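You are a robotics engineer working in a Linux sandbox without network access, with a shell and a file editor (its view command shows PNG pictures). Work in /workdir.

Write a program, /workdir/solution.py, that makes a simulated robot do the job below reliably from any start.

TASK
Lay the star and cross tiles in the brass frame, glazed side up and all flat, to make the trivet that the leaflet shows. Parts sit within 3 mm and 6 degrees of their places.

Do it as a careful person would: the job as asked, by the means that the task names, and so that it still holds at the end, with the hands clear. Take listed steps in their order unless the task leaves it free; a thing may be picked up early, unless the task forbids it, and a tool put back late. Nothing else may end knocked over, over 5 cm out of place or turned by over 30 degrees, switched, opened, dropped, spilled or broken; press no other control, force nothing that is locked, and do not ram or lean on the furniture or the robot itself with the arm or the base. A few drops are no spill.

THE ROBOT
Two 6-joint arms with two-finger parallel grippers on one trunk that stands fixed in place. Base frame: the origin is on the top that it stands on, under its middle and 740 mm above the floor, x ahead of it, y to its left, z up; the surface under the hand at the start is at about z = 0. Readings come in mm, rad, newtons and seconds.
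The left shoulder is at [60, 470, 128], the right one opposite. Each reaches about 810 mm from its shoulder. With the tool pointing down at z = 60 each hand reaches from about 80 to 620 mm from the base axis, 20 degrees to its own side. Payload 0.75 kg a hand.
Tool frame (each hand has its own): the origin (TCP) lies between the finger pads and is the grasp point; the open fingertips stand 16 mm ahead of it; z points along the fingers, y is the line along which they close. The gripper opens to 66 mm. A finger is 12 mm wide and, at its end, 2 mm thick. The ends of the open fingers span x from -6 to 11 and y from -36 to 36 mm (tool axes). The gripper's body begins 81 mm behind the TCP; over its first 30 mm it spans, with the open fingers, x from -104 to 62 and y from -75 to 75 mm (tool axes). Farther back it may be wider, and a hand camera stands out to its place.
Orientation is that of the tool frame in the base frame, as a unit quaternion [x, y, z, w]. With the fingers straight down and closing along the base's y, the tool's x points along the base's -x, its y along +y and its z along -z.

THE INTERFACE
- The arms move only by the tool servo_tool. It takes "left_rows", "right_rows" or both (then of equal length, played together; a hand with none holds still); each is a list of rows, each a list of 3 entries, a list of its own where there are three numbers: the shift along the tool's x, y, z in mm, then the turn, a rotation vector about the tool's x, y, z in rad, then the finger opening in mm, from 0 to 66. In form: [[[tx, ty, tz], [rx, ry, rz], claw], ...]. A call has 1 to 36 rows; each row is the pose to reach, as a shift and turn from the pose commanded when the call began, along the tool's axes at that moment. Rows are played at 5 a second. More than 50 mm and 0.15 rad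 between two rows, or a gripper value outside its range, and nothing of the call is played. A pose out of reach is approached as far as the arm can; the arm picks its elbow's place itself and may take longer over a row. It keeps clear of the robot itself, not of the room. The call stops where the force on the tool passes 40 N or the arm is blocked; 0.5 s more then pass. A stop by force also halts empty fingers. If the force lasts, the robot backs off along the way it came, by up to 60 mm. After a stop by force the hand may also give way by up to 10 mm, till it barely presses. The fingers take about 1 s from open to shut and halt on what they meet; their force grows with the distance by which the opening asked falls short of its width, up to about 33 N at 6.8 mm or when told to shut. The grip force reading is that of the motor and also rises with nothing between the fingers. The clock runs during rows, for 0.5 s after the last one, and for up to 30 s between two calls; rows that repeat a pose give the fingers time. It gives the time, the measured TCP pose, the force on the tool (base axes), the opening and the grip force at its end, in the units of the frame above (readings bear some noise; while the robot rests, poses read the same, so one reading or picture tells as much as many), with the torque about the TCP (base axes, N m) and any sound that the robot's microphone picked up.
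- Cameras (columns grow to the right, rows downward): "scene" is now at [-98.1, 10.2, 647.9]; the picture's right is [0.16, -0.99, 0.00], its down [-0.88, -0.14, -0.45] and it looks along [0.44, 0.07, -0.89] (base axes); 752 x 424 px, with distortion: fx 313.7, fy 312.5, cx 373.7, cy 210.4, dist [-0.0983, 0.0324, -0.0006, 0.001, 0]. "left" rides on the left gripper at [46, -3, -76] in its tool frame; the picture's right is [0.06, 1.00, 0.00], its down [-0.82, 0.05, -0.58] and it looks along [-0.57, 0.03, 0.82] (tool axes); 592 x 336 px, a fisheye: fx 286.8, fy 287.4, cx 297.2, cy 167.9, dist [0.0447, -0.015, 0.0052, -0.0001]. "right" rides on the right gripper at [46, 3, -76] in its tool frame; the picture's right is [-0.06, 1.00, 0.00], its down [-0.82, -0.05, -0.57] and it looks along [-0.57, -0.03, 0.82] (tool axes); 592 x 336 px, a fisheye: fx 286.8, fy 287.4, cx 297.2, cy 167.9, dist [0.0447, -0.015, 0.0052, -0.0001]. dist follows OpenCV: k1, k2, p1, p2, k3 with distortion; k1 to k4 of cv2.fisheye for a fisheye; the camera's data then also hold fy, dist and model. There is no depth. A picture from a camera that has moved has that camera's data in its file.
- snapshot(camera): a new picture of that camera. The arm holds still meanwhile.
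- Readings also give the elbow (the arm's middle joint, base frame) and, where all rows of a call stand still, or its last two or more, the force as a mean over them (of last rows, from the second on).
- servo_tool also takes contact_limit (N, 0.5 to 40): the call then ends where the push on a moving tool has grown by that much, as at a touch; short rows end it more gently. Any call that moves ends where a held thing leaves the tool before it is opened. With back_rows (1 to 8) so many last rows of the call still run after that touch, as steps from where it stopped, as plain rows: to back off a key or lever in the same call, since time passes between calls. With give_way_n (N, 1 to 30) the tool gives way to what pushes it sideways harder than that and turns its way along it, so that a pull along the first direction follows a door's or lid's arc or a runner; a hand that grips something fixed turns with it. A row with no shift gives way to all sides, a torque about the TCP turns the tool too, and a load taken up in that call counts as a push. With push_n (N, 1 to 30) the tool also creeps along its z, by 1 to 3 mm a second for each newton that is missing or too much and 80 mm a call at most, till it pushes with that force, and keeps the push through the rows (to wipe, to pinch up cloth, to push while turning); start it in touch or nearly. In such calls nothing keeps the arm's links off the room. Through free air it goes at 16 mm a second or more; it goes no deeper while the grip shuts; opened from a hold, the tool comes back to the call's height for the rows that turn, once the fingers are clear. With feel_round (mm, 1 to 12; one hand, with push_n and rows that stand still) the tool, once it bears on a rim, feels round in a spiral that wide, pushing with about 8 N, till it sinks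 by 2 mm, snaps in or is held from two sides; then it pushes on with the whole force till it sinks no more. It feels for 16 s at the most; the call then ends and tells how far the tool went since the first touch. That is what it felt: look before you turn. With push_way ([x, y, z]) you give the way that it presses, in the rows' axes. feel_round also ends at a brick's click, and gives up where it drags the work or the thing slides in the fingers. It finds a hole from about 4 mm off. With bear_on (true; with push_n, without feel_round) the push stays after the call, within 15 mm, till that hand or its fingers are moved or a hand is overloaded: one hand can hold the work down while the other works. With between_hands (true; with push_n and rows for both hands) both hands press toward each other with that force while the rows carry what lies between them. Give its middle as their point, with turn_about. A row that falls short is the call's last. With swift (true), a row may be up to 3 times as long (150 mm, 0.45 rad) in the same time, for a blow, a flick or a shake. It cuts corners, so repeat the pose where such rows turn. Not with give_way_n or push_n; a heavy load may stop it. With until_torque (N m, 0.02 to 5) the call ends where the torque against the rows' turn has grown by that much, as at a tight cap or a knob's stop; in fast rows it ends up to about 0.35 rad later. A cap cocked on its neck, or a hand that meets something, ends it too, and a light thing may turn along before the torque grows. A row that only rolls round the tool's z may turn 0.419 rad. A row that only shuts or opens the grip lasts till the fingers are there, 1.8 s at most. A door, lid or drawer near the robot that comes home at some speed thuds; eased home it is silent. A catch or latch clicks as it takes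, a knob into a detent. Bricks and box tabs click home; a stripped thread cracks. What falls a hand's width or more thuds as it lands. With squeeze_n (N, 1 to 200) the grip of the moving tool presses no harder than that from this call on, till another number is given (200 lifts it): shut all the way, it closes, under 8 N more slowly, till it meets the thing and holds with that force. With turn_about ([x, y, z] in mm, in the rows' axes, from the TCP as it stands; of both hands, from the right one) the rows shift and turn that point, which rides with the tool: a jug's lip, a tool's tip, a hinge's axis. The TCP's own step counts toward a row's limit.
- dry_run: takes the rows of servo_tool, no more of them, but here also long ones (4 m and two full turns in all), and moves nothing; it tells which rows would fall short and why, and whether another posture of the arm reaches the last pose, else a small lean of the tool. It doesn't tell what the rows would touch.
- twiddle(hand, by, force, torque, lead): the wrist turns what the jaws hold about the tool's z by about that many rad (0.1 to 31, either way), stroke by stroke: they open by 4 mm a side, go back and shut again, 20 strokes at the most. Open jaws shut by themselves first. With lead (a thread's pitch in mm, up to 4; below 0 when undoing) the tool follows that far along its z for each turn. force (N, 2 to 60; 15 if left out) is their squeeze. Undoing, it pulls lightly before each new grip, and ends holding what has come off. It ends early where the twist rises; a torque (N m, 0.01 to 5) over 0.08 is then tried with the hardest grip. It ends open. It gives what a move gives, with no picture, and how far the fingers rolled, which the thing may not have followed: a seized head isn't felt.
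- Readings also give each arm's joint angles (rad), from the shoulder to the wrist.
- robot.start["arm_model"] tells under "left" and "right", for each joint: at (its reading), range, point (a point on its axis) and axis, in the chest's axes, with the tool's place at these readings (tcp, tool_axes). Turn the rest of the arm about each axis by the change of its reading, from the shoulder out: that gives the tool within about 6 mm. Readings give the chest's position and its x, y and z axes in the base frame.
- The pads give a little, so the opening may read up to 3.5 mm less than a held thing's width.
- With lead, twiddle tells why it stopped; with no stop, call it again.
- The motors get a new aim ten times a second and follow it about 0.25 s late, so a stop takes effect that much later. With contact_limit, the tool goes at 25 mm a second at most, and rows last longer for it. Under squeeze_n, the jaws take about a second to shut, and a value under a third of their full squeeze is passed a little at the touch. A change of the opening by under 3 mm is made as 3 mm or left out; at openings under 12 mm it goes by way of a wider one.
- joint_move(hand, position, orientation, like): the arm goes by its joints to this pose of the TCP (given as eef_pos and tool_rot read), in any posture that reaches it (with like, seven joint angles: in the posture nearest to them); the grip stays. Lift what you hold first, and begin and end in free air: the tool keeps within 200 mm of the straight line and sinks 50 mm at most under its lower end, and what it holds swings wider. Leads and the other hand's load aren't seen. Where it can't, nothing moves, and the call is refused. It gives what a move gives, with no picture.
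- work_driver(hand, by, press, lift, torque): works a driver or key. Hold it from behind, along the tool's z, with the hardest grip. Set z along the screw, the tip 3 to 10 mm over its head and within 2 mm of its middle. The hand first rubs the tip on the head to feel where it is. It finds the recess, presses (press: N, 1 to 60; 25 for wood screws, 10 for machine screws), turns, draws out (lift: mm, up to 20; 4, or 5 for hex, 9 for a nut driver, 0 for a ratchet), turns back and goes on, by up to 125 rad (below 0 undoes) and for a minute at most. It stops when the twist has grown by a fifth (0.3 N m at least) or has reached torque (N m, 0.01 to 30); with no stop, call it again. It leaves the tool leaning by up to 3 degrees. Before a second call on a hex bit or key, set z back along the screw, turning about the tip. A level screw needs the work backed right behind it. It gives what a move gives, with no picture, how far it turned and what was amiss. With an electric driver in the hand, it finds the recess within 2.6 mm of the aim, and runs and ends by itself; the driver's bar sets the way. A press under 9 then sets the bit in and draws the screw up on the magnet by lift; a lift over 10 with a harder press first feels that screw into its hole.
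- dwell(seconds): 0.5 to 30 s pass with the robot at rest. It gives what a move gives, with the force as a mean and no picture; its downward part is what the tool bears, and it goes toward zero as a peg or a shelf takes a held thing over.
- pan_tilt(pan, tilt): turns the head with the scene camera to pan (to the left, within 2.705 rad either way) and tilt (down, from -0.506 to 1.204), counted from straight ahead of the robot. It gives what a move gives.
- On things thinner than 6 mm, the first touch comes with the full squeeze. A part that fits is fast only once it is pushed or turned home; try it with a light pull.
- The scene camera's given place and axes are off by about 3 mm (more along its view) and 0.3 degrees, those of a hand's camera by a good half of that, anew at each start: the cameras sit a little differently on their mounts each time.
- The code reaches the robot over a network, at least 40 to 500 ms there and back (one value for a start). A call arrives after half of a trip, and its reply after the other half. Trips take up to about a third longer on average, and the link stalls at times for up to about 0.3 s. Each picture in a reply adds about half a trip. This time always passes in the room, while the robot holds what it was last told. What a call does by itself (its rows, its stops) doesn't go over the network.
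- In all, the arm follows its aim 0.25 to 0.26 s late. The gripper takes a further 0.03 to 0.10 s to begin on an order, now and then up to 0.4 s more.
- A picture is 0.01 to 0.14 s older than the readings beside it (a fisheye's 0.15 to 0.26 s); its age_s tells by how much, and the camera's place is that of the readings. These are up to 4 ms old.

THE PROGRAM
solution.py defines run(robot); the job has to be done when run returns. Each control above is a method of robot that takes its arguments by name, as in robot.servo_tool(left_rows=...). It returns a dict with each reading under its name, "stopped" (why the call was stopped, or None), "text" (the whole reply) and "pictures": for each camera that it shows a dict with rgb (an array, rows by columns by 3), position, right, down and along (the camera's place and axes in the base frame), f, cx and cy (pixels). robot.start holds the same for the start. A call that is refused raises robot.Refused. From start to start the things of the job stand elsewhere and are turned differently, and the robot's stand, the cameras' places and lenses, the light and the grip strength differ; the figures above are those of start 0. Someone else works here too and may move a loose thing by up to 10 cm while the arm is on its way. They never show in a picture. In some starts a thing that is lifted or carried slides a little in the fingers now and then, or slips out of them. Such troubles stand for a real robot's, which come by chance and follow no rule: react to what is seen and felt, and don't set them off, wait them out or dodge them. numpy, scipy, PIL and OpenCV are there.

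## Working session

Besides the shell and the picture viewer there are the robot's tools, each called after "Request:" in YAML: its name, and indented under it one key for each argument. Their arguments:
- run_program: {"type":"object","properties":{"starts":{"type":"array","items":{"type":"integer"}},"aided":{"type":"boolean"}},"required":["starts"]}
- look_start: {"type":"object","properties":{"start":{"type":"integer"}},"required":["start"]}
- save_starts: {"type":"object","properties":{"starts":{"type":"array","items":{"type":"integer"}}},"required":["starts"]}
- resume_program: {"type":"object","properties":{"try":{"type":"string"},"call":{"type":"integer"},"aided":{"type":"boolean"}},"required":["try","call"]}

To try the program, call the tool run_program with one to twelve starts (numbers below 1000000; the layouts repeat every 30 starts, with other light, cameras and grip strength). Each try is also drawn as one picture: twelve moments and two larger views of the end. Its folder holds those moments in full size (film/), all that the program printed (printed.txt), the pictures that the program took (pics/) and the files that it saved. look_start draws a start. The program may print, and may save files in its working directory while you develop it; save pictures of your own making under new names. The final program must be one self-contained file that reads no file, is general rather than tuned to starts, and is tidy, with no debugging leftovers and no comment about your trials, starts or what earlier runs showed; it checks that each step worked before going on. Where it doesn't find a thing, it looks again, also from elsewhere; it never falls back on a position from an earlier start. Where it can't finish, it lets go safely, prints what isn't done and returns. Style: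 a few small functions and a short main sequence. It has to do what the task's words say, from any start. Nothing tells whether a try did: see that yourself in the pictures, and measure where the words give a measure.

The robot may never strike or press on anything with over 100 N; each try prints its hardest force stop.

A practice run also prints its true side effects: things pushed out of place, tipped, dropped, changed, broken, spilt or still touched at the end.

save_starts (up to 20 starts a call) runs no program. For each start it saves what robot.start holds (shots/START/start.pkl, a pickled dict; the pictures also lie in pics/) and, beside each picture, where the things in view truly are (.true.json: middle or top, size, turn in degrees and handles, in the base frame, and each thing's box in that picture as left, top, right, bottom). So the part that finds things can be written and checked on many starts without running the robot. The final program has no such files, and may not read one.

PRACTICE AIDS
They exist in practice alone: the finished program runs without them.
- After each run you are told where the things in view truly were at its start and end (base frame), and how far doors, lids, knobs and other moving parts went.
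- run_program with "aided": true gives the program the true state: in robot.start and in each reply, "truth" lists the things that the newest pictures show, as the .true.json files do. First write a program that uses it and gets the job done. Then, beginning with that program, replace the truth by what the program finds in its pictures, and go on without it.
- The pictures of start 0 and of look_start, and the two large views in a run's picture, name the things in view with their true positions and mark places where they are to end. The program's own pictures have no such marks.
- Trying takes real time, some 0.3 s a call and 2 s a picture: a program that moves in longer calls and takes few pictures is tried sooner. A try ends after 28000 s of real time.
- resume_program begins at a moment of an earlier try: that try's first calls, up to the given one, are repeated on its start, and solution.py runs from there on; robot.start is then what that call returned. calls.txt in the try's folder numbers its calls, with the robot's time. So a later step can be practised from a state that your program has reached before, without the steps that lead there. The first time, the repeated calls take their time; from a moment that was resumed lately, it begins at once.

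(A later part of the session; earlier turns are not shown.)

```bash
cd /workdir && cat src/f_plan.py src/e_arm.py
```

```text
# ---------------------------------------------------------------- grips and places

CRUISE = 75                     # the fingertips' height on the way
DETOUR = 30                     # the cost of setting a tile down and taking it anew
BEYOND = 80                     # that of a place beyond the reach of the arm that has its tile
DEPTH = 5.0                     # how far the fingertips reach under the glazed face
HOLDS = {                       # where on a tile they close: x, y, the hand's heading, width, how awkward
    CORNER: [(8.3, -4.83, 0, 8.7, 0), (-4.83, 8.3, 90, 8.7, 0), (9.2, -4.83, 180, 8.7, 5), (-4.83, 9.2, 270, 8.7, 5)],
    EDGE: [(0, 8.3, 90, 18.3, 0), (0, 9.2, 270, 18.3, 3), (18, -4.83, 0, 8.7, 4), (-18, -4.83, 180, 8.7, 4)],
    BLUE_STAR: [(0, 0, 22.5 + 45 * k, 54, 0) for k in range(8)],
    WHITE_STAR: [(0, 0, 22.5 + 45 * k, 54, 0) for k in range(8)],
    CROSS: [(0, 0, 45 + 90 * k, 39, 0) for k in range(4)]}
PINCHES = [(6.5, 6.5, yaw, 45, DETOUR) for yaw in range(0, 360, 15)]     # a corner tile may turn in these
BODY = np.array([(x, y, z, 0) for x in (-104, -50, 0, 62) for y in (-75, -25, 25, 75) for z in (-81, -111)]
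                + [(0, 0, z, 50) for z in (-160, -200)])       # the gripper and wrist as balls: place, radius
UPPER_ARM = np.array([(-60, 0, -z, 25 if z else 35) for z in range(0, 200, 40)])     # likewise, from the elbow
WARDS = np.array([(-2, 36, -77, 160), (-2, -36, -77, 160), (3, 37, 4, 127), (3, -37, 4, 127),
                  (112, 0, -75, 74), (-130, 0, -131, 132)])     # the balls that an arm keeps off its own foot

Grip = collections.namedtuple("Grip", "arm piece tool width opening cost")     # tool: in the tile's frame


def hand_at(point, yaw, lean=0):
    """The tool's pose with the fingertips at a point, leaning about the line along which they close."""
    return pose(point) @ turn(Z, yaw) @ turn(Y, lean) @ DOWN @ pose(-TIP)


def backed(tool, by):
    return tool @ shift(z=-by)


def cruising(tool):
    return above(tool, max(0, CRUISE - tip(tool)[2]))


def pattern(frame, leaflet):
    """The thirteen places in the frame, in the leaflet's order, with the blue stars on the diagonal that it shows."""
    upright = 90 * round((heading(leaflet) - heading(frame)) / 90)
    turns = [turn(Z, upright + 90 * k) for k in range(4)]
    wall = LEG - PITCH
    places = ([(CORNER, T @ shift(wall, wall)) for T in turns] + [(EDGE, T @ shift(0, wall)) for T in turns]
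              + [(kind, T @ shift(PITCH / 2, -PITCH / 2)) for kind, pair in
                 ((BLUE_STAR, turns[::2]), (WHITE_STAR, turns[1::2])) for T in pair] + [(CROSS, np.eye(4))])
    return [Piece(kind, T @ shift(z=THICK / 2)) for kind, T in places]


def alike(place):
    """The poses in which a tile fills this place."""
    return [place.pose @ turn(Z, 360 * k / place.kind.folds) for k in range(place.kind.folds)]


def flat_grips(piece, leans, more=(), face=np.eye(4), depth=DEPTH):
    """Grips across a tile, from the glazed side or, with face turned over, from the other."""
    for (x, y, yaw, width, cost), lean in itertools.product([*HOLDS[piece.kind], *more], leans):
        hand = hand_at((0, 0, (THICK - depth) / 2), 0, lean) @ shift(z=depth / 2)
        yield shift(x, y) @ turn(Z, yaw) @ face @ hand, width, cost + (lean / (12 if piece.kind.folds == 1 else 6)) ** 2


def upright_grips(piece):
    """Grips by both faces for a tile that stands on an edge."""
    up = unit(piece.pose[2, :3] * (1, 1, 0))
    foot = (piece.kind.corners @ up).min()
    spots = [(-4.83, -4.83, 0), (10, -4.83, 0), (-4.83, 10, 0)] if piece.kind is CORNER else [(0, 9, 0), (0, -2, 0)]
    for spot, side, lean in itertools.product(np.array(spots), (-1, 1), (0, -15, 15)):
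        height = spot @ up - foot
        if height > 15:
            level = pose(spot, np.c_[np.cross(side * Z, up), side * Z, up])
            yield level @ hand_at(-Z * min(5, height - 13), 0, lean), THICK, (lean / 12) ** 2 - height / 10


def grips_for(piece, rough):
    """The grips for a tile as it lies; rough ones will do for moving it, but not for laying it."""
    lying = tilt(piece.pose)
    if lying < 50 and rough:
        return flat_grips(piece, range(-48, 49, 8), PINCHES if piece.kind is CORNER else ())
    if lying < 50:
        return flat_grips(piece, range(-40, 41, 8))
    if lying < 130:
        return upright_grips(piece)
    return flat_grips(piece, (-42, -33, 33, 42), face=turn(X, 180), depth=9)


def on_frame(frame, piece, margin):
    return np.abs(apply(inv(frame), piece.slices()[0])[:, :2]).max(1).min() < 68 + margin


def in_hand(grip):
    return Piece(grip.piece.kind, inv(grip.tool))


def stance(held):
    """The cost and the hand's pose over level ground that leave a held tile steadiest and nearest to glaze up."""
    ways = []
    for lean in range(-48, 49, 3):
        tool = hand_at((0, 0, 0), 0, lean)
        tool = above(tool, -apply(tool @ held.pose, held.kind.corners)[:, 2].min())
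        T = tool @ held.pose
        fits = apply(tool, BODY[BODY[:, 3] == 0, :3])[:, 2].min() > 13 and tip(tool)[2] > 2
        ways.append((tilt(T) / 3 + T[2, 3] + abs(lean) / 20 + (0 if fits else 100), tool))
    return min(ways, key=first)


def nearest(arms, point):
    return min(arms, key=lambda arm: np.linalg.norm(point - arm.shoulder))


def first(way):
    return way[0]


class Scene:
    """Where things are, and where a hand can be among them."""

    def __init__(self):
        self.table = self.frame = None
        self.loose = []                         # tiles that wait, in the base frame
        self.laid = {}                          # for each filled place its tile, in the brass frame's own
        self.strays = []                        # tiles that lie in or on it out of place, likewise
        self.failures = []                      # poses of a hand after which something went wrong

    def frame_for(self, arm):
        return self.frame if arm.frame is None else arm.frame

    def in_frame(self, frame):
        return [piece.moved(frame) for piece in [*self.laid.values(), *self.strays]]

    def neighbours(self, place):
        return [other for other in self.laid if other is not place and distance(other.pose, place.pose) < 68]

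    def offset(self, place):
        """How a laid tile lies in its place."""
        return min((inv(T) @ self.laid[place].pose for T in alike(place)), key=angle)

    def aim_for(self, place):
        """The shift from a place to where its tile goes in best: toward the walls, or between its neighbours."""
        if place.kind.folds == 1:
            return pose(place.pose[:3, :3] @ ((-1, -1, 0) if place.kind is CORNER else (0, -0.3, 0)))
        offsets = [self.laid[other].pose[:3, 3] - other.pose[:3, 3] for other in self.neighbours(place)] + [0 * Z]
        return pose((np.max(offsets, 0) + np.min(offsets, 0)) * (0.3, 0.3, 0))

    def room(self, arm, tool):
        """How far the hand and the arm stay from the leaflet, the robot's feet and the work."""
        elbow, wrist = arm.elbow(arm.angles(tool)), apply(tool, -HAND * Z)
        points = np.vstack([apply(tool, BODY[:, :3]), apply(tool, finger_points(OPEN)[::6]),
                            np.linspace(elbow[:3, 3], wrist, 7), apply(elbow, UPPER_ARM[:, :3])])
        radii = np.r_[BODY[:, 3], np.zeros(10), 42, 35, np.full(5, 30), UPPER_ARM[:, 3]]
        u, v, z = apply(inv(self.table.leaflet), points).T
        profile = np.max([0.49 * z - 0.87 * u - 5, 0.99 * u + 0.14 * z - 188, z - 265, 0 * z], 0)
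        leaflet = np.hypot(profile, np.maximum(0, np.abs(v) - 213))
        pole = np.linalg.norm(points[:, :2], axis=1) - 45
        body, wards = points[:len(BODY)], apply(tool, WARDS[:, :3])
        foot = np.hypot(np.linalg.norm((wards - arm.shoulder - 7 * X)[:, :2], axis=1), np.maximum(0, wards[:, 2] - 23))
        work = body[:, 2] - np.where(self.table.room_at(body) > 20, 0, 22)
        return min((np.minimum(leaflet, pole) - radii).min(), (foot - WARDS[:, 3]).min() + 12, (work - BODY[:, 3]).min())

    def strain(self, arm, *tools):
        """How awkward these poses are for an arm; infinite where one is out of reach or in something's way."""
        if not all(arm.reaches(tool, SPARE) for tool in tools):
            return np.inf
        room, angles = min(self.room(arm, tool) for tool in tools), arm.angles(tools[0])
        if room < 12:
            return np.inf
        failed = sum(np.exp(-(angle(inv(tool) @ failure) / 20) ** 2) for tool in tools for failure in self.failures
                     if distance(tool, failure) < 30)
        return (4 * max(0, 1.4 - angles[2], angles[2] - 2.3) + 0.15 * abs(angles[5]) + (max(0, 40 - room) / 12) ** 2
                + 6 * failed)

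    def finger_room(self, points, frame, but=None):
        """How far points stay from the frame and the tiles."""
        inside = apply(inv(frame), points)
        out = np.abs(inside[:, :2]).max(1)
        rim = np.maximum(np.abs(out - 73.5) - 6, inside[:, 2] - RIM)
        near = [piece for piece in self.loose + self.in_frame(frame)
                if piece is not but and np.linalg.norm(piece.middle() - points[0]) < 110]
        return min([rim.min()] + [piece.clearance(points).min() for piece in near])

    def grips(self, arms, piece, rough=True):
        """Every way in which one of the arms can take a tile."""
        ground = apply(piece.pose, piece.kind.corners)[:, 2].min()
        for (tool, width, cost), arm in itertools.product(grips_for(piece, rough), arms):
            at = piece.pose @ tool
            cost += self.strain(arm, at, cruising(backed(at, 25))) + ((180 - tilt(at)) / 20) ** 2
            for spare, penalty in ((14, 0), (8, 3)) if cost < np.inf else ():
                points = apply(at, finger_points(min(OPEN, width + spare)))
                room = min(self.finger_room(points, self.frame_for(arm), piece), piece.clearance(points).min() + 1,
                           points[:, 2].min() - ground)
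                if room > 0.5:
                    yield Grip(arm, piece, tool, width, min(OPEN, width + spare), cost + penalty + 2 * max(0, 3 - room))
                    break

    def seat_strain(self, arm, tool):
        return self.strain(arm, tool, above(tool, 25), cruising(backed(tool, 25)))

    def placing(self, grip, place):
        """The cost of the easiest way to bring a tile in this grip to a place, and its pose there."""
        frame = self.frame_for(grip.arm)
        return min([(self.seat_strain(grip.arm, frame @ T @ grip.tool), T) for T in alike(place)], key=first)

    def effort(self, arm, place, way=0 * Z):
        """The least cost of filling a place with an arm, if the frame were slid some way."""
        seat = pose(way) @ self.frame_for(arm) @ place.pose
        return min(cost + self.seat_strain(arm, seat @ tool) for tool, _, cost in grips_for(place, False))

    def viewpoint(self, arms, point, height, around=0, slant=0, then=0 * Z):
        """The arm and pose from which a point is easiest to look at, turned round it and slanting toward the camera.

        The hand has to be able to go on from there by then. It may lean toward its shoulder, or to either side of that."""
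        ways, leans = [], [(lean, 0) for lean in range(-12, 49, 6)] + list(itertools.product((18, 30, 42), (-45, 45)))
        for arm, swing, (lean, veer) in itertools.product(arms, (0, -50, 50, -100, 100, 160), leans):
            x, y, _ = point - arm.shoulder
            tool = (pose(point) @ turn(Z, np.degrees(np.arctan2(y, x)) + veer) @ turn(Y, -lean)
                    @ turn(Z, wrap(around + swing - veer)) @ hand_at((0, 0, 0), 0, -slant) @ shift(6, 0, -height))
            cost = self.strain(arm, tool, pose(then) @ tool) + abs(lean) / 6 + abs(swing) / 25
            ways.append((cost + distance(arm.tool, tool) / 400, arm, tool))
        cost, arm, tool = min(ways, key=first)
        return (arm, tool) if cost < np.inf else (None, None)

    def route(self, arm, goal):
        """The stops on a way to a pose that keeps clear of the leaflet and the robot's feet."""
        back = pose(-100 * self.table.leaflet[:3, 0] + 30 * Z)

        def merit(stops):
            poses = [at for start, end in zip([arm.tool] + stops, stops) for at in arm.line(start, end, 10)]
            if not all(arm.reaches(at) for at in poses):
                return -np.inf
            return min(20, *(self.room(arm, at) for at in poses)) - 3 * len(stops)

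        return max(([goal], [back @ arm.tool, goal], [back @ goal, goal], [back @ arm.tool, back @ goal, goal],
                    [arm.home, goal]), key=merit)

    def plan(self, arms, places):
        """The easiest way to fill these places: for each, the easiest first, a cost, it, a tile and a grip or None."""
        pieces, ways = [piece for piece in self.loose if piece.kind is places[0].kind], {}
        for piece in pieces:
            grips = list(self.grips(arms, piece, rough=False))
            for place in places:
                detour = min(DETOUR + self.effort(nearest(arms, piece.middle()), place), BEYOND)
                cost, grip = min([(detour, None)] + [(grip.cost + self.placing(grip, place)[0], grip) for grip in grips],
                                 key=first)
                ways[piece, place] = cost, place, piece, grip
        plans = [[ways[pair] for pair in zip(order, places)] for order in itertools.permutations(pieces, len(places))]
        return sorted(min(plans, key=lambda plan: sum(map(first, plan))), key=first)

    def cramped(self, arms, plan):
        """Whether the frame has to be moved for a plan, and still can be. Behind the easel, tiles can't change hands."""
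        cost, place = plan[-1][:2]
        behind = self.table.leaflet[0, 0] < 0
        return cost >= BEYOND and place.kind.folds == 1 and (behind or min(self.effort(arm, place) for arm in arms) > cost)

    def unease(self, arms, empty, way=0 * Z):
        """What it would cost to fill these places, the earlier ones above all, with the frame slid some way."""
        total = 0
        for rank, (kind, places) in enumerate(itertools.groupby(empty, lambda place: place.kind)):
            hands = [nearest(arms, piece.middle()) for piece in self.loose if piece.kind is kind]
            costs = [{arm: min(self.effort(arm, place, way), BEYOND) for arm in set(hands)} for place in places]
            total += min(sum(cost[arm] for cost, arm in zip(costs, order))
                         for order in itertools.permutations(hands, len(costs))) * (1 if rank else 3)
        return total

    def swept(self, way):
        """How much the frame would run into on a way."""
        rim = apply(self.frame, BRIM)
        return self.table.taken[region(np.r_[rim, rim + way])].sum()

    def best_slide(self, arms, empty):
        """The way over free cloth that brings the frame best into reach, even if it ends a little off."""
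        ways = []
        for aside in (0, -15, 15, -30, 30):
            line = [np.array([ahead, aside, 0.0]) for ahead in range(-220, 101, 10)]
            costs = [self.unease(arms, empty, way) + area / 4 + np.linalg.norm(way) / 20 if area < 200 else 5000
                     for way, area in zip(line, map(self.swept, line))]
            ways += zip(np.convolve(costs, (0.1, 0.8, 0.1), "valid"), line[1:-1])
        return min(ways, key=first)[1]

    def next_draw(self, arms, goal):
        """The arm and way that bring the frame nearer to a goal. An arm is stiff only along the line to its shoulder."""
        ways = [(np.inf, None, None)]
        for arm in arms:
            line = unit((arm.shoulder - self.frame[:3, 3]) * (1, 1, 0))
            far = np.clip((goal - self.frame[:3, 3]) @ line, -45, 45)
            ways += [(self.swept(far * line) / 4 - abs(far), arm, far * line)] * int(abs(far) > 6)
        return min(ways, key=first)[1:]

    def placers(self, arms, piece, place):
        """The few best grips for laying a tile in a place, wherever it is taken from."""
        grips = [Grip(arm, piece, tool, width, OPEN, cost) for tool, width, cost in grips_for(piece, False) for arm in arms]
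        return sorted((grip._replace(cost=grip.cost + self.placing(grip, place)[0]) for grip in grips),
                      key=lambda grip: grip.cost)[:4]

    def free_spot(self, arm, held, near, table, placers=()):
        """The cost and the hand's pose for setting a tile down on bare cloth, where one of the placers can take it."""
        cost, standing = stance(held)
        need = 58 if tilt(standing @ held.pose) > 50 else 36 if held.kind is CORNER else 50
        spots = GRID[::12, ::12].reshape(-1, 2)
        ways = [(np.inf, None)]
        for spot in spots[table.room_at(spots) > need]:
            for yaw in range(0, 360, 30):
                tool = shift(*spot) @ turn(Z, yaw) @ standing
                effort = cost + self.strain(arm, tool, cruising(tool)) + np.linalg.norm(spot - near[:2]) / 150
                if placers and effort < np.inf:
                    effort += min(grip.cost + self.strain(grip.arm, tool @ held.pose @ grip.tool) for grip in placers)
                ways.append((effort, tool))
        return min(ways, key=first)


# ---------------------------------------------------------------- the arms

DOWN = pose(rotation=np.diag([-1.0, 1.0, -1.0]))
OPEN = 66.0
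UPPER, FORE, HAND = np.array([60.0, 0, 300]), 300.0, 199.75
STRETCH = 600.0                 # how far the wrist gets from the shoulder
RANGES = np.array([(-2.95, 2.95), (-1.7, 1.18), (0.42, 3.03), (-2.95, 2.95), (0.2, 2.16), (-3.0, 3.0)]).T
SPARE = np.array([0.1, 0.06, 0.27, 0.1, 0.12, 0.12])       # of the ranges, kept for corrections


def tip(tool):
    return apply(tool, TIP)


class Arm:
    """One arm with the camera on its hand. Poses are those of its readings."""

    def __init__(self, robot, name):
        self.robot, self.name, self.opening = robot, name, OPEN
        self.shoulder = np.array([60, 470 if name == "left" else -470, 127.9])
        self.home = shift(300, self.shoulder[1], 290) @ DOWN
        self.read(robot.start)
        self.aim, self.way, self.sure = self.tool, np.ones(6), False
        self.frame = None                       # the frame's pose as this arm last saw it
        self.held = None                        # the tile in the fingers, in the tool frame
        view = View(robot.start["pictures"][name])
        view.place = inv(self.tool) @ view.place
        fingers = fit(view, Fingers(self.gap), np.eye(4), (16, 12, 8, 5, 3, 2, 2),
                      slack=(2, 2, 2, 0.002, 0.002, 0.002))
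        self.mount = inv(fingers) @ view.place

    def read(self, reply):
        self.tool = pose(reply[self.name + "_eef_pos"], Rotation.from_quat(reply[self.name + "_tool_rot"]).as_matrix())
        self.gap, self.joints = reply[self.name + "_finger_gap"], list(reply[self.name + "_joint angles"])
        self.lift = reply[self.name + "_ft_force"][2]

    def look(self):
        view = View(self.robot.snapshot(camera=self.name)["pictures"][self.name], self.tool @ self.mount)
        return covered(view, [apply(self.tool, hull) for hull in Fingers(self.gap).hulls])

    def elbow(self, angles):
        return pose(self.shoulder) @ turn(Z, np.degrees(angles[0])) @ turn(Y, np.degrees(angles[1])) @ pose(UPPER)

    def forward(self, angles):
        elbow, roll, pitch, spin = np.degrees(angles[2:])
        return (self.elbow(angles) @ turn(Y, elbow) @ shift(z=FORE)
                @ turn(Z, roll) @ turn(Y, pitch) @ turn(Z, spin) @ shift(z=HAND))

    def angles(self, T):
        wrist = apply(T, -HAND * Z) - self.shoulder
        upper, span = np.linalg.norm(UPPER), np.linalg.norm(wrist)
        crank = np.arctan2(UPPER[0], UPPER[2])
        raised = np.arccos(np.clip((upper ** 2 + span ** 2 - FORE ** 2) / (2 * upper * span), -1, 1))
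        bent = np.arccos(np.clip((span ** 2 - upper ** 2 - FORE ** 2) / (2 * upper * FORE), -1, 1))
        waist, shoulder = np.arctan2(wrist[1], wrist[0]), np.arccos(wrist[2] / span) - raised - crank
        M = inv(turn(Z, np.degrees(waist)) @ turn(Y, np.degrees(shoulder + bent + crank))) @ T
        return np.array([waist, shoulder, bent + crank, np.arctan2(M[1, 2], M[0, 2]),
                         np.arccos(np.clip(M[2, 2], -1, 1)), np.arctan2(M[2, 1], -M[2, 0])])

    def reaches(self, T, spare=0):
        angles = self.angles(T)
        return bool(np.all((RANGES[0] + spare < angles) & (angles < RANGES[1] - spare)))

    def drawn_in(self, T):
        """The pose, moved toward the shoulder where the outstretched arm would fall short of it."""
        x, y, z = apply(T, -HAND * Z) - self.shoulder
        return pose(np.array([x, y, 0]) * min(0, np.sqrt((STRETCH ** 2 - z ** 2) / (x ** 2 + y ** 2)) - 1)) @ T

    def lead(self, T, way):
        """How far the joints' aims must be ahead to make up for weight and friction, as each falls or rises."""
        out = np.linalg.norm((apply(T, -HAND * Z) - self.shoulder)[:2])
        return np.where(way < 0, (-2, -0.07 * out, -17, -3, -4, -2), (1.5, -0.011 * out, -1, 3, 4, 2)) / 1000

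    def line(self, start, end, count):
        """Poses on the straight way between two, with a soft start and stop."""
        first, last = self.angles(start), self.angles(end)
        shares = (1 - np.cos(np.linspace(0, np.pi, count + 1))) / 2
        return [pose(start[:3, 3] + share * (end[:3, 3] - start[:3, 3]), self.forward(first + share * (last - first))[:3, :3])
                for share in shares]

    def play(self, aims):
        for first in range(0, len(aims), 36):
            steps = [untwist(inv(self.aim) @ aim) for aim in aims[first:first + 36]]
            rows = [[step[:3].tolist(), step[3:].tolist(), float(self.opening)] for step in steps]
            reply = self.robot.servo_tool(**{self.name + "_rows": rows})
            self.read(reply)
            self.aim = aims[first + len(rows) - 1]
            trouble = reply["stopped"] or next((key for key in reply if "out of reach" in key), None)
            if trouble:
                self.lose_aim(trouble)

    def lose_aim(self, trouble):
        self.aim, self.sure = self.tool, False
        raise Setback(f"the {self.name} arm didn't get there: {trouble}")

    def glide(self, T):
        """Goes straight to T. Over a short way, a joint that keeps its direction keeps the lead that it has."""
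        T = self.drawn_in(T)
        start, far = self.angles(self.tool), distance(self.tool, T)
        change, present = self.angles(T) - start, self.angles(self.aim) - start
        way = np.where(np.abs(change) > 0.0015, np.sign(change), self.way)
        extra = np.where((way == self.way) & (far < 30), present - self.lead(self.tool, way), 0)
        count = int(max(3 + 1.1 * np.sqrt(far), 13 * np.abs(change[3:]).max(), angle(inv(self.tool) @ T) / 4.6))
        aims = [self.forward(np.clip(self.angles(at) + self.lead(at, way) + extra, *RANGES))
                for at in self.line(self.tool, T, count)]
        self.way = way
        self.play(evened([self.aim] + aims + aims[-1:]))
        if self.sure and (distance(self.tool, T) > 22 or angle(inv(self.tool) @ T) > 6):
            self.lose_aim("it came to rest far off")

    def push(self, by):
        """Moves the aim on slowly, whatever holds the hand back."""
        count = 2 + int(np.linalg.norm(by) / 3)
        self.play([pose(by * min(1, (k + 1) / count)) @ self.aim for k in range(count + 1)])

    def touch_down(self):
        """Sinks in small steps till what the hand holds bears on something."""
        free = self.lift
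        for _ in range(6):
            self.push(-3 * Z)
            if self.lift > free + 6:
                return

    def grip(self, opening):
        rows = 2 + int(abs(opening - self.gap) / 12)
        self.opening = opening
        self.play([self.aim] * rows)

    def regain_aim(self):
        """After a stop the robot's aim isn't known; a move by the joints sets it, where there is room for one."""
        here, quaternion = self.tool, Rotation.from_matrix(self.tool[:3, :3]).as_quat().tolist()
        if not self.sure:
            with contextlib.suppress(self.robot.Refused):
                self.read(self.robot.joint_move(hand=self.name, position=here[:3, 3].tolist(), orientation=quaternion,
                                                like=self.joints))
                self.aim, self.sure = here, True


def evened(poses):
    """The poses after the first, with more between those that are too far apart for one row."""
    rows = []
    for start, end in zip(poses, poses[1:]):
        step = untwist(inv(start) @ end)
        count = 1 + int(max(np.linalg.norm(step[:3]) / 45, np.linalg.norm(step[3:]) / 0.14))
        rows += [start @ twist(step * (k + 1) / count) for k in range(count)]
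    return rows
```

View /workdir/v/a.png

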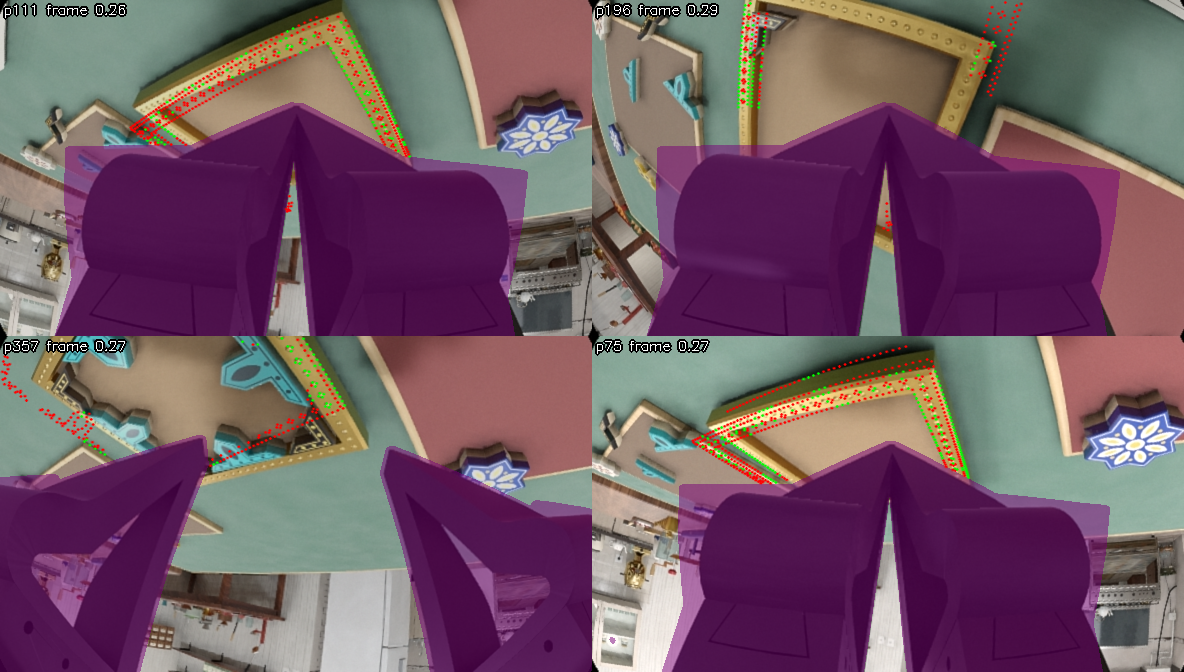

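```bash
cd /workdir && cat src/c_view.py src/d_find.py
```

```text
# ---------------------------------------------------------------- pictures

class View:
    """A picture with its lens and its place."""

    def __init__(self, picture, place=None):
        self.rgb = np.asarray(picture["rgb"], np.float32)
        self.focal = np.array([picture["f"], picture["fy"]])
        self.centre = np.array([picture["cx"], picture["cy"]])
        self.dist, self.fisheye = picture["dist"], picture["model"] == "fisheye"
        axes = Rotation.from_matrix(np.c_[picture["right"], picture["down"], picture["along"]])
        self.place = pose(picture["position"], axes.as_matrix()) if place is None else place
        glare = cv2.erode((self.rgb.min(2) > 243).astype(np.uint8), np.ones((5, 5)))
        self.clear = 1 - glare                  # 0 where nothing can be seen of the work

    def project(self, points):
        x, y, z = np.moveaxis((points - self.place[:3, 3]) @ self.place[:3, :3], -1, 0)
        if self.fisheye:
            radius = np.hypot(x, y) + 1e-9
            off = np.minimum(np.arctan2(radius, z), 1.6)
            scale = off * np.polyval([*self.dist[::-1], 1], off ** 2) / radius
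            return np.stack([x * scale, y * scale], -1) * self.focal + self.centre
        x, y = x / np.maximum(z, 1), y / np.maximum(z, 1)
        k1, k2, p1, p2, k3 = self.dist
        r2 = x * x + y * y
        scale = np.polyval([k3, k2, k1, 1], r2)
        return np.stack([x * scale + 2 * p1 * x * y + p2 * (r2 + 2 * x * x),
                         y * scale + 2 * p2 * x * y + p1 * (r2 + 2 * y * y)], -1) * self.focal + self.centre

    def colours(self, pixels):
        return cv2.remap(self.rgb, pixels.astype(np.float32), None, cv2.INTER_LINEAR,
                         borderMode=cv2.BORDER_REPLICATE)

    def sees(self, pixels):
        height, width = self.clear.shape
        u, v = np.moveaxis(np.clip(pixels, -1, 9999).round().astype(int), -1, 0)
        inside = (u > 1) & (v > 1) & (u < width - 2) & (v < height - 2)
        return inside & (self.clear[v.clip(0, height - 1), u.clip(0, width - 1)] > 0)


class Outline:
    """The edges of a shape at a pose as they should appear in a view."""

    def __init__(self, view, shape, T):
        eye = apply(inv(T), view.place[:3, 3])
        edges = shape.edges
        facing = np.einsum("nij,nj->ni", edges["faces"], unit(eye - edges["point"])).max(1)
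        edges = edges[facing > edges["grazing"]]
        edges = edges[shape.shown(edges["point"], eye)]
        points = apply(T, edges["point"])
        pixels = view.project(points)
        seen = view.sees(pixels)
        self.edges, self.points, self.pixels = edges[seen], points[seen], pixels[seen]
        slope = (view.project(self.points[:, None] + 0.1 * np.eye(3)) - self.pixels[:, None]) / 0.1
        along = np.einsum("ni,nij->nj", self.edges["along"] @ T[:3, :3].T, slope)
        inward = np.einsum("ni,nij->nj", self.edges["inward"] @ T[:3, :3].T, slope)
        self.length, self.along = np.linalg.norm(along, axis=1), unit(along)
        normal = self.along[:, ::-1] * (1, -1)
        self.normal = normal * np.where((normal * inward).sum(1) < 0, -1, 1)[:, None]
        self.slope = np.einsum("nij,nj->ni", slope, self.normal)    # pixels across the edge for each mm

    def search(self, view, reach):
        """How far each edge lies from its place in the picture (pixels), and how clearly it shows."""
        steps = np.arange(-2 * reach - 4, 2 * reach + 5) / 2
        path = self.pixels[:, None] + steps[:, None] * self.normal[:, None]
        strip = sum(view.colours(path + k * self.along[:, None]) for k in (-1, 0, 1)) / 3
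        rise = (strip[:, 4:-2] + strip[:, 5:-1] - strip[:, 2:-4] - strip[:, 1:-5]) / 4
        ridge = (2 * strip[:, 3:-3] - strip[:, 6:] - strip[:, :-6]) / 3
        change = np.where(self.edges["line"][:, None, None], ridge, rise)
        hue = self.edges["hue"]
        answer = np.where(hue.any(1)[:, None], np.einsum("nsc,nc->ns", change, hue), np.linalg.norm(change, axis=2))
        before, here, after = answer[:, :-2], answer[:, 1:-1], answer[:, 2:]
        steps = steps[4:-4]
        peaks = np.where((here >= before) & (here > after) & (here > 0), here, 0)
        rows, best = np.arange(len(hue)), np.argmax(np.sqrt(peaks) * np.exp(-(steps / reach) ** 2), 1)
        before, here, after = before[rows, best], here[rows, best], after[rows, best]
        offset = steps[best] + np.clip(0.25 * (before - after) / (before - 2 * here + after - 1e-6), -0.25, 0.25)
        strength = peaks[rows, best] * view.sees(self.pixels + offset[:, None] * self.normal)
        return offset, np.clip((strength - 3) / 9, 0, 1)

    def agreement(self, view):
        offset, clarity = self.search(view, 2)
        return clarity * np.exp(-offset ** 2)


def fit(view, shape, T, reaches=(6, 4, 3, 2, 2), prior=None, slack=(20, 20, 20, 0.5, 0.5, 0.5)):
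    """Moves a pose till the shape's edges lie on the picture's, held to prior within slack (mm, rad)."""
    prior, stiffness = T if prior is None else prior, np.diag(1 / np.square(slack))
    for reach in reaches:
        outline = Outline(view, shape, T)
        if len(outline.edges) < 8:
            break
        offset, clarity = outline.search(view, reach)
        rates = np.c_[outline.slope, np.cross(outline.points - T[:3, 3], outline.slope)]
        back = np.r_[prior[:3, 3] - T[:3, 3], rotvec(prior @ inv(T))]
        step = np.zeros(6)
        for spread in (1, 0.5, 0.25, 0.2):
            weights = clarity / (1 + ((offset - rates @ step) / (spread * reach)) ** 2) ** 2
            weighted = rates.T * weights
            step = np.linalg.solve(weighted @ rates + stiffness, weighted @ offset + stiffness @ back)
        T = pose(T[:3, 3] + step[:3], twist(step)[:3, :3] @ T[:3, :3])
    return T


def support(view, shape, T):
    """The share of a shape's expected edges that the picture shows, and their length in pixels."""
    outline = Outline(view, shape, T)
    if len(outline.edges) < 8:
        return 0.0, 0.0
    return np.average(outline.agreement(view), weights=outline.length), outline.length.sum()


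def evidence(view, shape, T):
    """The share of a shape's edges that the picture shows on its worst side or in their worst direction."""
    outline = Outline(view, shape, T)
    if len(outline.edges) < 8:
        return 0.0
    ways = np.vstack(spun([(1, 0)], 12))
    around = unit(outline.pixels - np.average(outline.pixels, 0, outline.length))
    weights = np.r_[np.exp(3 * ways @ around.T - 3), (ways @ outline.along.T) ** 4] * outline.length
    return (weights @ outline.agreement(view) / np.maximum(weights.sum(1), 25)).min()


def merit(view, shape, T):
    share, length = support(view, shape, T)
    return (share - 0.35) * length ** 0.75


def relocate(view, shape, T, span, slack=(4, 4, 3, 0.07, 0.07, 0.1)):
    """The best pose for a shape within span of where it is expected, and how well it shows there (0 to 1)."""
    best = functools.partial(merit, view, shape)
    steps = [(0, 0)] + [step for far in (1.5, 3, 5, 7.5, 10, 13, 17, 21, 26, 31, 36, 42) if far <= span
                        for step in np.vstack(spun([(far, 0)], round(4 + min(2 * far, 16 + far))))]
    poses = [fit(view, shape, shift(*step) @ T, shape.reaches, slack=slack) for step in steps]
    T = max((fit(view, shape, at, reaches, slack=slack) for at in sorted(poses, key=best)[-4:]
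             for reaches in ((5, 3, 2, 2), (12, 8, 5, 3, 2, 2))), key=best)
    return T, (support(view, shape, T)[0] + evidence(view, shape, T)) / 2


def trivet(view, frame, laid, trusted):
    """The shape of the frame as far as its tiles leave it in sight, with the faces of the trusted ones."""
    bare = covered(view, [apply(frame, cut) for piece in laid for cut in piece.slices()])
    rim = FRAME[bare.sees(bare.project(apply(frame, FRAME["point"])))]
    return Shape(np.concatenate([rim] + [piece.marks() for piece in trusted]), (8, 5, 3))


def covered(view, polygons, margin=3):
    """The view without what lies behind these polygons in space."""
    hidden = np.zeros_like(view.clear)
    for polygon in polygons:
        border = np.linspace(polygon, np.roll(polygon, -1, 0), 6, endpoint=False, axis=1).reshape(-1, 3)
        cv2.fillPoly(hidden, [view.project(border).round().astype(np.int32)], 1)
    view = copy.copy(view)
    view.clear = view.clear & (1 - cv2.dilate(hidden, cv2.getStructuringElement(cv2.MORPH_ELLIPSE, (2 * margin + 1,) * 2)))
    return view


# ---------------------------------------------------------------- knowing a tile from near by

def resting_turns(kind):
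    """The ways in which a tile can lie: glaze up, propped on something, on an edge, glaze down."""
    step = 15 if kind is CORNER else 9
    lying = np.arange(0, 360 / kind.folds, step)
    around = np.arange(0, 360, step)
    ways = [[turn(Z, yaw) @ face for yaw in lying] for face in (np.eye(4), turn(X, 180))]
    if kind.folds == 1:
        ways += [[turn(Z, yaw) @ turn(axis, lean) for yaw in around] for axis in (X, Y) for lean in (-26, 26)]
    backs = {CORNER: (0, 90, 225), EDGE: (0, 135, 225), CROSS: (45,)}.get(kind, (22.5,))
    return ways + [[turn(Z, yaw) @ turn(X, 82) @ turn(Z, back) for yaw in around] for back in backs]


class Patch:
    """What a view shows round a point, square to the line of sight at a pixel a mm, as edges of eight directions."""

    def __init__(self, view, point, reach):
        self.point, self.reach, self.half = point, reach, reach + 42
        self.sight = point - view.place[:3, 3]
        right = unit(np.cross(view.place[:3, 1], self.sight))
        self.axes = np.array([right, np.cross(unit(self.sight), right), unit(self.sight)])
        ticks = np.arange(-self.half, self.half + 0.1, 0.5)
        pixels = view.project(point + np.dstack(np.meshgrid(ticks, ticks)) @ self.axes[:2])
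        picture, seen = cv2.pyrDown(view.colours(pixels)), view.sees(pixels[::2, ::2])
        across, down = (cv2.Sobel(picture, -1, *order) / 8 for order in ((1, 0), (0, 1)))
        slopes = [np.linalg.norm(np.cos(a) * across + np.sin(a) * down, axis=2) for a in np.arange(8) * np.pi / 8]
        edges = [np.where(seen, np.tanh(np.maximum(slopes[k] - 2 * slopes[k - 4], 0) / 8), 0.3) for k in range(8)]
        edges = [cv2.GaussianBlur(cv2.dilate(edge.astype(np.float32), np.ones((3, 3))), (0, 0), 1) for edge in edges]
        self.windows = np.lib.stride_tricks.sliding_window_view(np.array(edges) - 0.4, (2 * reach + 1,) * 2, (1, 2))

    def match(self, kind, turned):
        """The best score and pose for a tile that is turned so."""
        edges = kind.coarse[(kind.coarse["faces"] @ (self.axes[2] @ turned[:3, :3])).min(1) < -0.2]
        into = (self.axes @ turned[:3, :3]).T
        points, along = (edges["point"] - kind.middle) @ into, edges["along"] @ into
        spots = np.round(points[:, :2] / (1 + points[:, 2:] / np.linalg.norm(self.sight))).astype(int) + 42
        way = np.round(np.arctan2(along[:, 0], -along[:, 1]) * 8 / np.pi).astype(int) % 8
        weights = np.linalg.norm(along[:, :2], axis=1).astype(np.float32)
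        scores = np.tensordot(weights, self.windows[way, spots[:, 1], spots[:, 0]], 1)
        row, column = np.unravel_index(scores.argmax(), scores.shape)
        middle = self.point + np.array([column - self.reach, row - self.reach]) @ self.axes[:2]
        return scores.max() / np.sqrt(weights.sum()), pose(middle) @ turned @ pose(-kind.middle)


def guesses(view, point, kinds, reach):
    """Rough poses for each way of lying, the likeliest first."""
    patch, found = Patch(view, point, reach), []
    for kind in kinds:
        for way in resting_turns(kind):
            matches = sorted((patch.match(kind, turned) for turned in way), key=lambda match: -match[0])
            other = next((match for match in matches if angle(inv(match[1]) @ matches[0][1]) > 40), None)
            found += [(score, Piece(kind, T)) for score, T in filter(None, (matches[0], other))]
    return [piece for _, piece in sorted(found, key=lambda guess: -guess[0])]


def carry_over(view, piece):
    """A tile's pose in another view, whose place is only known to some millimetres."""
    matched = Patch(view, piece.middle(), 14).match(piece.kind, pose(rotation=piece.pose[:3, :3]))[1]
    return max((fit(view, piece.kind, T, slack=(4, 4, 4, 0.08, 0.08, 0.08)) for T in (piece.pose, matched)),
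               key=lambda T: merit(view, piece.kind, T))


def candidates(view, point, kinds=TILES, reach=24, known=()):
    """The few tiles near a point that fit a view best, other than those that are known."""
    pieces = [Piece(piece.kind, fit(view, piece.kind, piece.pose, (7, 5, 4, 3, 2, 2), slack=(8, 8, 5, 0.2, 0.2, 0.2)))
              for piece in guesses(view, point, kinds, reach)[:30]]
    pieces = [piece for piece in pieces if not any(
        other.kind is piece.kind and np.linalg.norm(other.middle() - piece.middle()) < 14 for other in known)]
    return sorted(pieces, key=lambda piece: -merit(view, piece.kind, piece.pose))[:4]


def recognise(views, pieces):
    """The candidate that fits all views best, as it lies in the last one, and the evidence for it."""
    fits = [(piece.kind, [carry_over(view, piece) for view in views]) for piece in pieces]
    kind, poses = max(fits, key=lambda found: sum(merit(view, found[0], T) for view, T in zip(views, found[1])))
    return Piece(kind, poses[-1]), np.mean([evidence(view, kind, T) for view, T in zip(views, poses)])
```

```bash
cd /workdir && cat dev.py exp/trace.py exp/short.py
```

```text
import pickle,sys,glob,os,time
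for f in sorted(glob.glob('/workdir/src/[a-y]_*.py')): exec(compile(open(f).read(),f,'exec'))
np.set_printoptions(precision=2,suppress=True,linewidth=200)
def rd(h,r): return pose(r[h+'_eef_pos'],Rotation.from_quat(r[h+'_tool_rot']).as_matrix())
def campose(p):
    return pose(p['position'],Rotation.from_matrix(np.array([p['right'],p['down'],p['along']]).T).as_matrix())
def snaps(path):
    D=pickle.load(open(path,'rb'));S=[];last={}
    for e in D['log']:
        if e['kind']!='snap': last[e['hand']]=e; continue
        p=list(e['r']['pictures'].values())[0]; h=e['hand']
        if h!='scene': S.append(dict(h=h,pic=p,r=last[h]['r'],cmd=last[h]['cmd'],gap=last[h]['r'][h+'_finger_gap'],tile=e.get('tile')))
    return S,D['truth']
def overlay(view,items,centre=None,half=110,z=3,clear=False):
    im=np.clip(view.rgb[:,:,::-1],0,255).astype(np.uint8).copy()
    if clear: im[view.clear==0]=im[view.clear==0]//2+np.array([60,0,60],np.uint8)
    if centre is None: x0=y0=0; sub=im
    else:
        x0,y0=int(centre[0])-half,int(centre[1])-half
        sub=cv2.copyMakeBorder(im,600,600,600,600,cv2.BORDER_CONSTANT)[y0+600:y0+600+2*half,x0+600:x0+600+2*half]
    sub=cv2.resize(sub,None,fx=z,fy=z,interpolation=cv2.INTER_CUBIC)
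    for sh,T in items:
        o=Outline(view,sh,T)
        if len(o.edges)<1: continue
        off,cl=o.search(view,2)
        for p,f,c in zip(o.pixels,off,cl):
            u=((p-(x0,y0)+.5)*z-.5)*16
            cv2.circle(sub,(int(u[0]),int(u[1])),12,(0,255,0) if c>.3 and abs(f)<.8 else (0,0,255),-1,cv2.LINE_AA,4)
    return sub
def grid(ims,cols,out):
    h=max(i.shape[0] for i in ims); w=max(i.shape[1] for i in ims); rows=(len(ims)+cols-1)//cols
    M=np.zeros((rows*h,cols*w,3),np.uint8)
    for k,i in enumerate(ims): M[k//cols*h:k//cols*h+i.shape[0],k%cols*w:k%cols*w+i.shape[1]]=i
    cv2.imwrite(out,M)
def label(im,s,y=14): cv2.putText(im,s,(3,y),0,0.45,(0,0,0),3); cv2.putText(im,s,(3,y),0,0.45,(255,255,255),1); return im
KIND={'black corner tile':CORNER,'teal edge tile':EDGE,'blue star tile':BLUE_STAR,'white star tile':WHITE_STAR,'yellow cross tile':CROSS}
def truepose(t):
    sh=KIND[t['name']]; mid=(sh.outline.max(0)+sh.outline.min(0))/2
    return pose(t['centre'])@turn(Z,t['yaw'])@shift(-mid[0],-mid[1])
MOUNT0={'left':twist([46.44,-2.85,-76.19,-.48988,-.46076,1.45911]),'right':twist([46.55,2.84,-76.15,-.46799,-.49781,1.57491])}
def rays(view,px):
    u=cv2.fisheye.undistortPoints(np.array(px,float).reshape(-1,1,2),np.array([[view.focal[0],0,view.centre[0]],[0,view.focal[1],view.centre[1]],[0,0,1]]),np.array(view.dist)).reshape(-1,2)
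    return unit(np.c_[u,np.ones(len(u))])@view.place[:3,:3].T
def mount_of(st,h,pic=None):
    pic=pic or pickle.load(open(f'/workdir/shots/{st}/start.pkl','rb'))['pictures'][h]
    return inv(fit(View(pic,MOUNT0[h]),Fingers(66),np.eye(4),(16,12,8,5,3,2,2),slack=(2,2,2,.002,.002,.002)))@MOUNT0[h]
def views(path,st):
    S,truth=snaps(path);M={h:mount_of(st,h) for h in('left','right')}
    for s in S:
        tool=campose(s['pic'])@inv(MOUNT0[s['h']]);v=View(s['pic'],tool@M[s['h']])
        v=covered(v,[apply(tool,p) for p in Fingers(s['gap']).hulls],3);s['v']=v;s['tool']=tool
    return S,truth
import json
def alltruth(st):
    T={}
    for f in glob.glob(f'/workdir/shots/{st%30}/pics/*.true.json'):
        d=json.load(open(f))
        for t in d if isinstance(d,list) else d['things']: T[tuple(t['centre'])]=t
    return list(T.values())
def events(run): return pickle.load(open(f'/workdir/runs/{run}/events.pkl','rb'))
SHAPES={**{k.name:k for k in TILES},**{k.name+' face':k.face for k in TILES},'frame':Shape(FRAME,(8,5,3))}
def picture(run,n):
    f=sorted(glob.glob(f'/workdir/runs/{run}/pics/*.png'),key=lambda p:int(os.path.basename(p).split('_')[0]))
    f=[p for p in f if not os.path.basename(p).startswith('000')][n-1]
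    d=json.load(open(f[:-4]+'.json')); d['rgb']=cv2.imread(f)[:,:,::-1]; return d
def eview(run,e):
    v=View(picture(run,e['n']),e['place']); v.clear=np.unpackbits(e['clear']).reshape(v.clear.shape); return v
def show(run,e,T=None,half=70,z=3):
    v=eview(run,e); T=e['T'] if T is None else T; sh=eshape(v,e); fr=e['shape']=='frame'
    im=overlay(v,[(sh,T)],None if fr else v.project(T[:3,3]),half,1 if fr else z,True)
    return label(im,'p%d %s %.2f'%(e['n'],e['shape'],support(v,sh,T)[0]))
import re
def handview(run,n,M={}):
    p=picture(run,n); f=sorted(glob.glob(f'/workdir/runs/{run}/pics/*.png'),key=lambda p:int(os.path.basename(p).split('_')[0]))
    h=[x for x in f if not os.path.basename(x).startswith('000')][n-1].split('_')[-1][:-4]
    if (run,h) not in M:
        d=json.load(open(f'/workdir/runs/{run}/pics/000_{h}.json')); d['rgb']=cv2.imread(f'/workdir/runs/{run}/pics/000_{h}.png')[:,:,::-1]; M[run,h]=mount_of(0,h,d)
    tool=campose(p)@inv(MOUNT0[h])
    return covered(View(p,tool@M[run,h]),[apply(tool,q) for q in Fingers(66).hulls],3)
def episodes(run):
    out=[]
    for l in open(f'/workdir/runs/{run}/trace.txt'):
        m=re.match(r'\s*(\d+) c\d+ p(\d+)\s+recog (\d) \[([^\]]*)\] (.*) share (\S+)',l)
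        if m:
            if m[3]=='1': out.append(dict(run=run,spot=np.array(m[4].split(),float),n=[],res=[],t=int(m[1])))
            out[-1]['n'].append(int(m[2])); out[-1]['res'].append((m[5],float(m[6])))
    return out
def eshape(v,e):
    if e['shape']=='frame' and e.get('trivet'): return trivet(v,e['T0'],*[[Piece(SHAPES[k],T) for k,T in L] for L in e['trivet']])
    return SHAPES[e['shape']]


# ---- development only
import pickle, time, traceback
np.set_printoptions(precision=1, suppress=True, linewidth=200)
TRACE = dict(n=0, t=0.0, calls=0, truth=None, events=[])
def say(*a): print("%4.0f c%d p%d" % (TRACE["t"], TRACE["calls"], TRACE["n"]), *a, file=TRACE.setdefault("f", open("trace.txt", "a")), flush=True)
CAP = 2300
class TimeUp(Exception): pass
class Spy:
    def __init__(self, robot): self.r = robot; self.start = robot.start; self.Refused = robot.Refused
    def __getattr__(self, name):
        def call(**k):
            if TRACE["t"] > CAP: raise TimeUp()
            r = getattr(self.r, name)(**k); TRACE["calls"] += 1
            TRACE["t"] = r.get("time_s", TRACE["t"]); TRACE["last"] = r if "time_s" in r else TRACE.get("last")
            if name == "snapshot": TRACE["n"] += 1; TRACE["truth"] = r.get("truth")
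            if r.get("stopped"): say("STOPPED", r["stopped"])
            return r
        return call
def brief(T): return "%s h%.1f t%.1f" % (T[:3, 3], heading(T), tilt(T))
def six(T): return "%s %s" % (T[:3, 3], np.degrees(rotvec(T)))
def wrapf(owner, name, after=None, before=None):
    old = owner[name] if isinstance(owner, dict) else getattr(owner, name)
    def new(*a, **k):
        pre = before(*a, **k) if before else None
        t = time.process_time(); r = old(*a, **k)
        if after: after(r, pre, time.process_time() - t, *a, **k)
        return r
    if isinstance(owner, dict): owner[name] = new
    else: setattr(owner, name, new)
def shape_name(s): return getattr(s, "name", None) or next((k.name + " face" for k in TILES if k.face is s), "frame")
def on_reloc(r, pre, dt, view, shape, T, span, *a, **k):
    say("  reloc", shape_name(shape), "share %.2f len %d" % (r[1], support(view, shape, r[0])[1]), "moved", r[0][:3, 3] - T[:3, 3], np.degrees(rotvec(r[0] @ inv(T))), "%.1fs" % dt)
    TRACE["events"].append(dict(kind="reloc", n=TRACE["n"], shape=shape_name(shape), T0=T, T=r[0], share=r[1], place=view.place, clear=np.packbits(view.clear), truth=TRACE["truth"], trivet=TRACE.get("trivet")))
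def on_recog(r, pre, dt, views, *a, **k):
    say("  recog", len(views), TRACE["spot"], r[0] and (r[0].kind.name, r[0].middle(), round(tilt(r[0].pose))), "share %.2f %.1fs" % (r[1], dt))
    if r[0]: TRACE["events"].append(dict(kind="recog", n=TRACE["n"], shape=r[0].kind.name, T=r[0].pose, share=r[1], place=views[-1].place, clear=np.packbits(views[-1].clear), truth=TRACE["truth"]))
def on_glide(r, pre, dt, arm, T):
    say("  glide", arm.name[0], "%.0f" % distance(pre, T), "to", tip(T), "err", tip(arm.tool) - tip(T), np.degrees(rotvec(arm.tool @ inv(T))), "F", np.array(TRACE["last"][arm.name + "_ft_force"]))
    TRACE["events"].append(dict(kind="glide", n=TRACE["n"], arm=arm.name, start=pre, T=T, tool=arm.tool, aim=arm.aim))
wrapf(globals(), "relocate", on_reloc)
wrapf(globals(), "recognise", on_recog)
wrapf(Target, "miss", lambda r, p, dt, t: say("  miss", np.array(r), "release", TRACE.get("release"), "drift", 100 * t.drift / t.sunk))
wrapf(globals(), "trivet", None, lambda v, f, laid, trusted: TRACE.update(trivet=[[(q.kind.name, q.pose) for q in L] for L in (laid, trusted)]))
wrapf(Eyes, "identify", None, lambda j, spot, side: TRACE.update(spot=spot))
wrapf(Eyes, "check", None, lambda j, p: say("CHECK", j.places.index(p)))
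wrapf(Eyes, "adopt", lambda r, p, dt, j, a, q: say("ADOPT", r, "strays", len(j.strays)))
wrapf(Arm, "glide", on_glide, lambda arm, T: arm.tool)
wrapf(Arm, "grip", lambda r, p, dt, arm, o: say("  grip", o, "gap", arm.gap, "force", TRACE["last"][arm.name + "_grasp_force"]))
wrapf(Eyes, "survey", lambda r, p, dt, j: say("SURVEY frame", brief(j.frame), "leaflet", brief(j.table.leaflet), "loose", len(j.loose), "%.1fs" % dt))
wrapf(Job, "take", None, lambda j, g: say("TAKE", g.arm.name, g.piece.kind.name, g.piece.middle(), "tilt %.0f" % tilt(g.piece.pose), "lean %.0f" % (180 - tilt(g.tool)), "w", g.width, "open", g.opening, "cost %.1f" % g.cost))
wrapf(Job, "lay", None, lambda j, g, p: say("LAY", j.places.index(p), "held off", six(g.tool @ g.arm.held.pose)))
wrapf(Job, "set_down", None, lambda j, arm, T: say("SET DOWN", tip(T), "lean %.0f" % (180 - tilt(T)), "tile tilt %.0f" % tilt(T @ arm.held.pose)))
wrapf(Job, "pick_off", None, lambda j: say("PICK OFF", [(q.kind.name, brief(q.pose)) for q in j.strays]))
wrapf(Job, "topple", None, lambda *a: say("TOPPLE"))
wrapf(Job, "nudge", None, lambda j, p: say("NUDGE", j.places.index(p), six(j.offset(p))))
wrapf(Job, "release_height", lambda r, *a: TRACE.update(release=r))
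wrapf(Job, "free_spot", lambda r, p, dt, *a: say("  free spot %.1f %.1fs" % (r[0], dt)))
wrapf(Eyes, "see_laid", lambda r, p, dt, j, arm, view, place: say("  seat", j.places.index(place), r, six(j.offset(place))))
wrapf(Arm, "push", lambda r, p, dt, arm, by: say("  push", by, "moved", tip(arm.tool) - p, "F", np.array(TRACE["last"][arm.name + "_ft_force"])), lambda arm, by: tip(arm.tool))
wrapf(Job, "undone", lambda r, p, dt, j: say("FINAL", " ".join("%.1f" % np.linalg.norm(j.offset(q)[:3, 3]) for q in j.places if q in j.laid)))
def others(): return [(t["name"][:5], [round(v) for v in t["centre"][:2]], round(t["yaw"])) for t in TRACE["truth"] or [] if any(w in t["name"] for w in ("frame", "leaflet", "board"))]
wrapf(Eyes, "survey", lambda r, p, dt, j: j.table.leaflet[0, 0] < 0 and say("  TRUE", others()))
wrapf(Job, "draw_frame", None, lambda j, arm, way: say("DRAW", arm.name, way))
wrapf(Scene, "best_slide", lambda r, p, dt, j, arms, empty: say("SLIDE", r, "unease %.0f -> %.0f" % (j.unease(arms, empty), j.unease(arms, empty, r)), [brief(j.frame_for(a)) for a in arms]))
wrapf(Scene, "plan", lambda r, p, dt, j, *a: say("  PLAN", [(round(c), j.places.index(q), g and g.arm.name[0]) for c, q, _, g in r]))
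_init = Setback.__init__
Setback.__init__ = lambda self, text: (say("SETBACK", text), Exception.__init__(self, text))[1]
_run = run
def run(robot):
    try:
        _run(Spy(robot))
    except TimeUp:
        say("TIME UP"); print("TIME UP")
    except Exception:
        say(traceback.format_exc()); raise
    finally:
        pickle.dump(TRACE["events"], open("events.pkl", "wb"))

CAP = 3400
```

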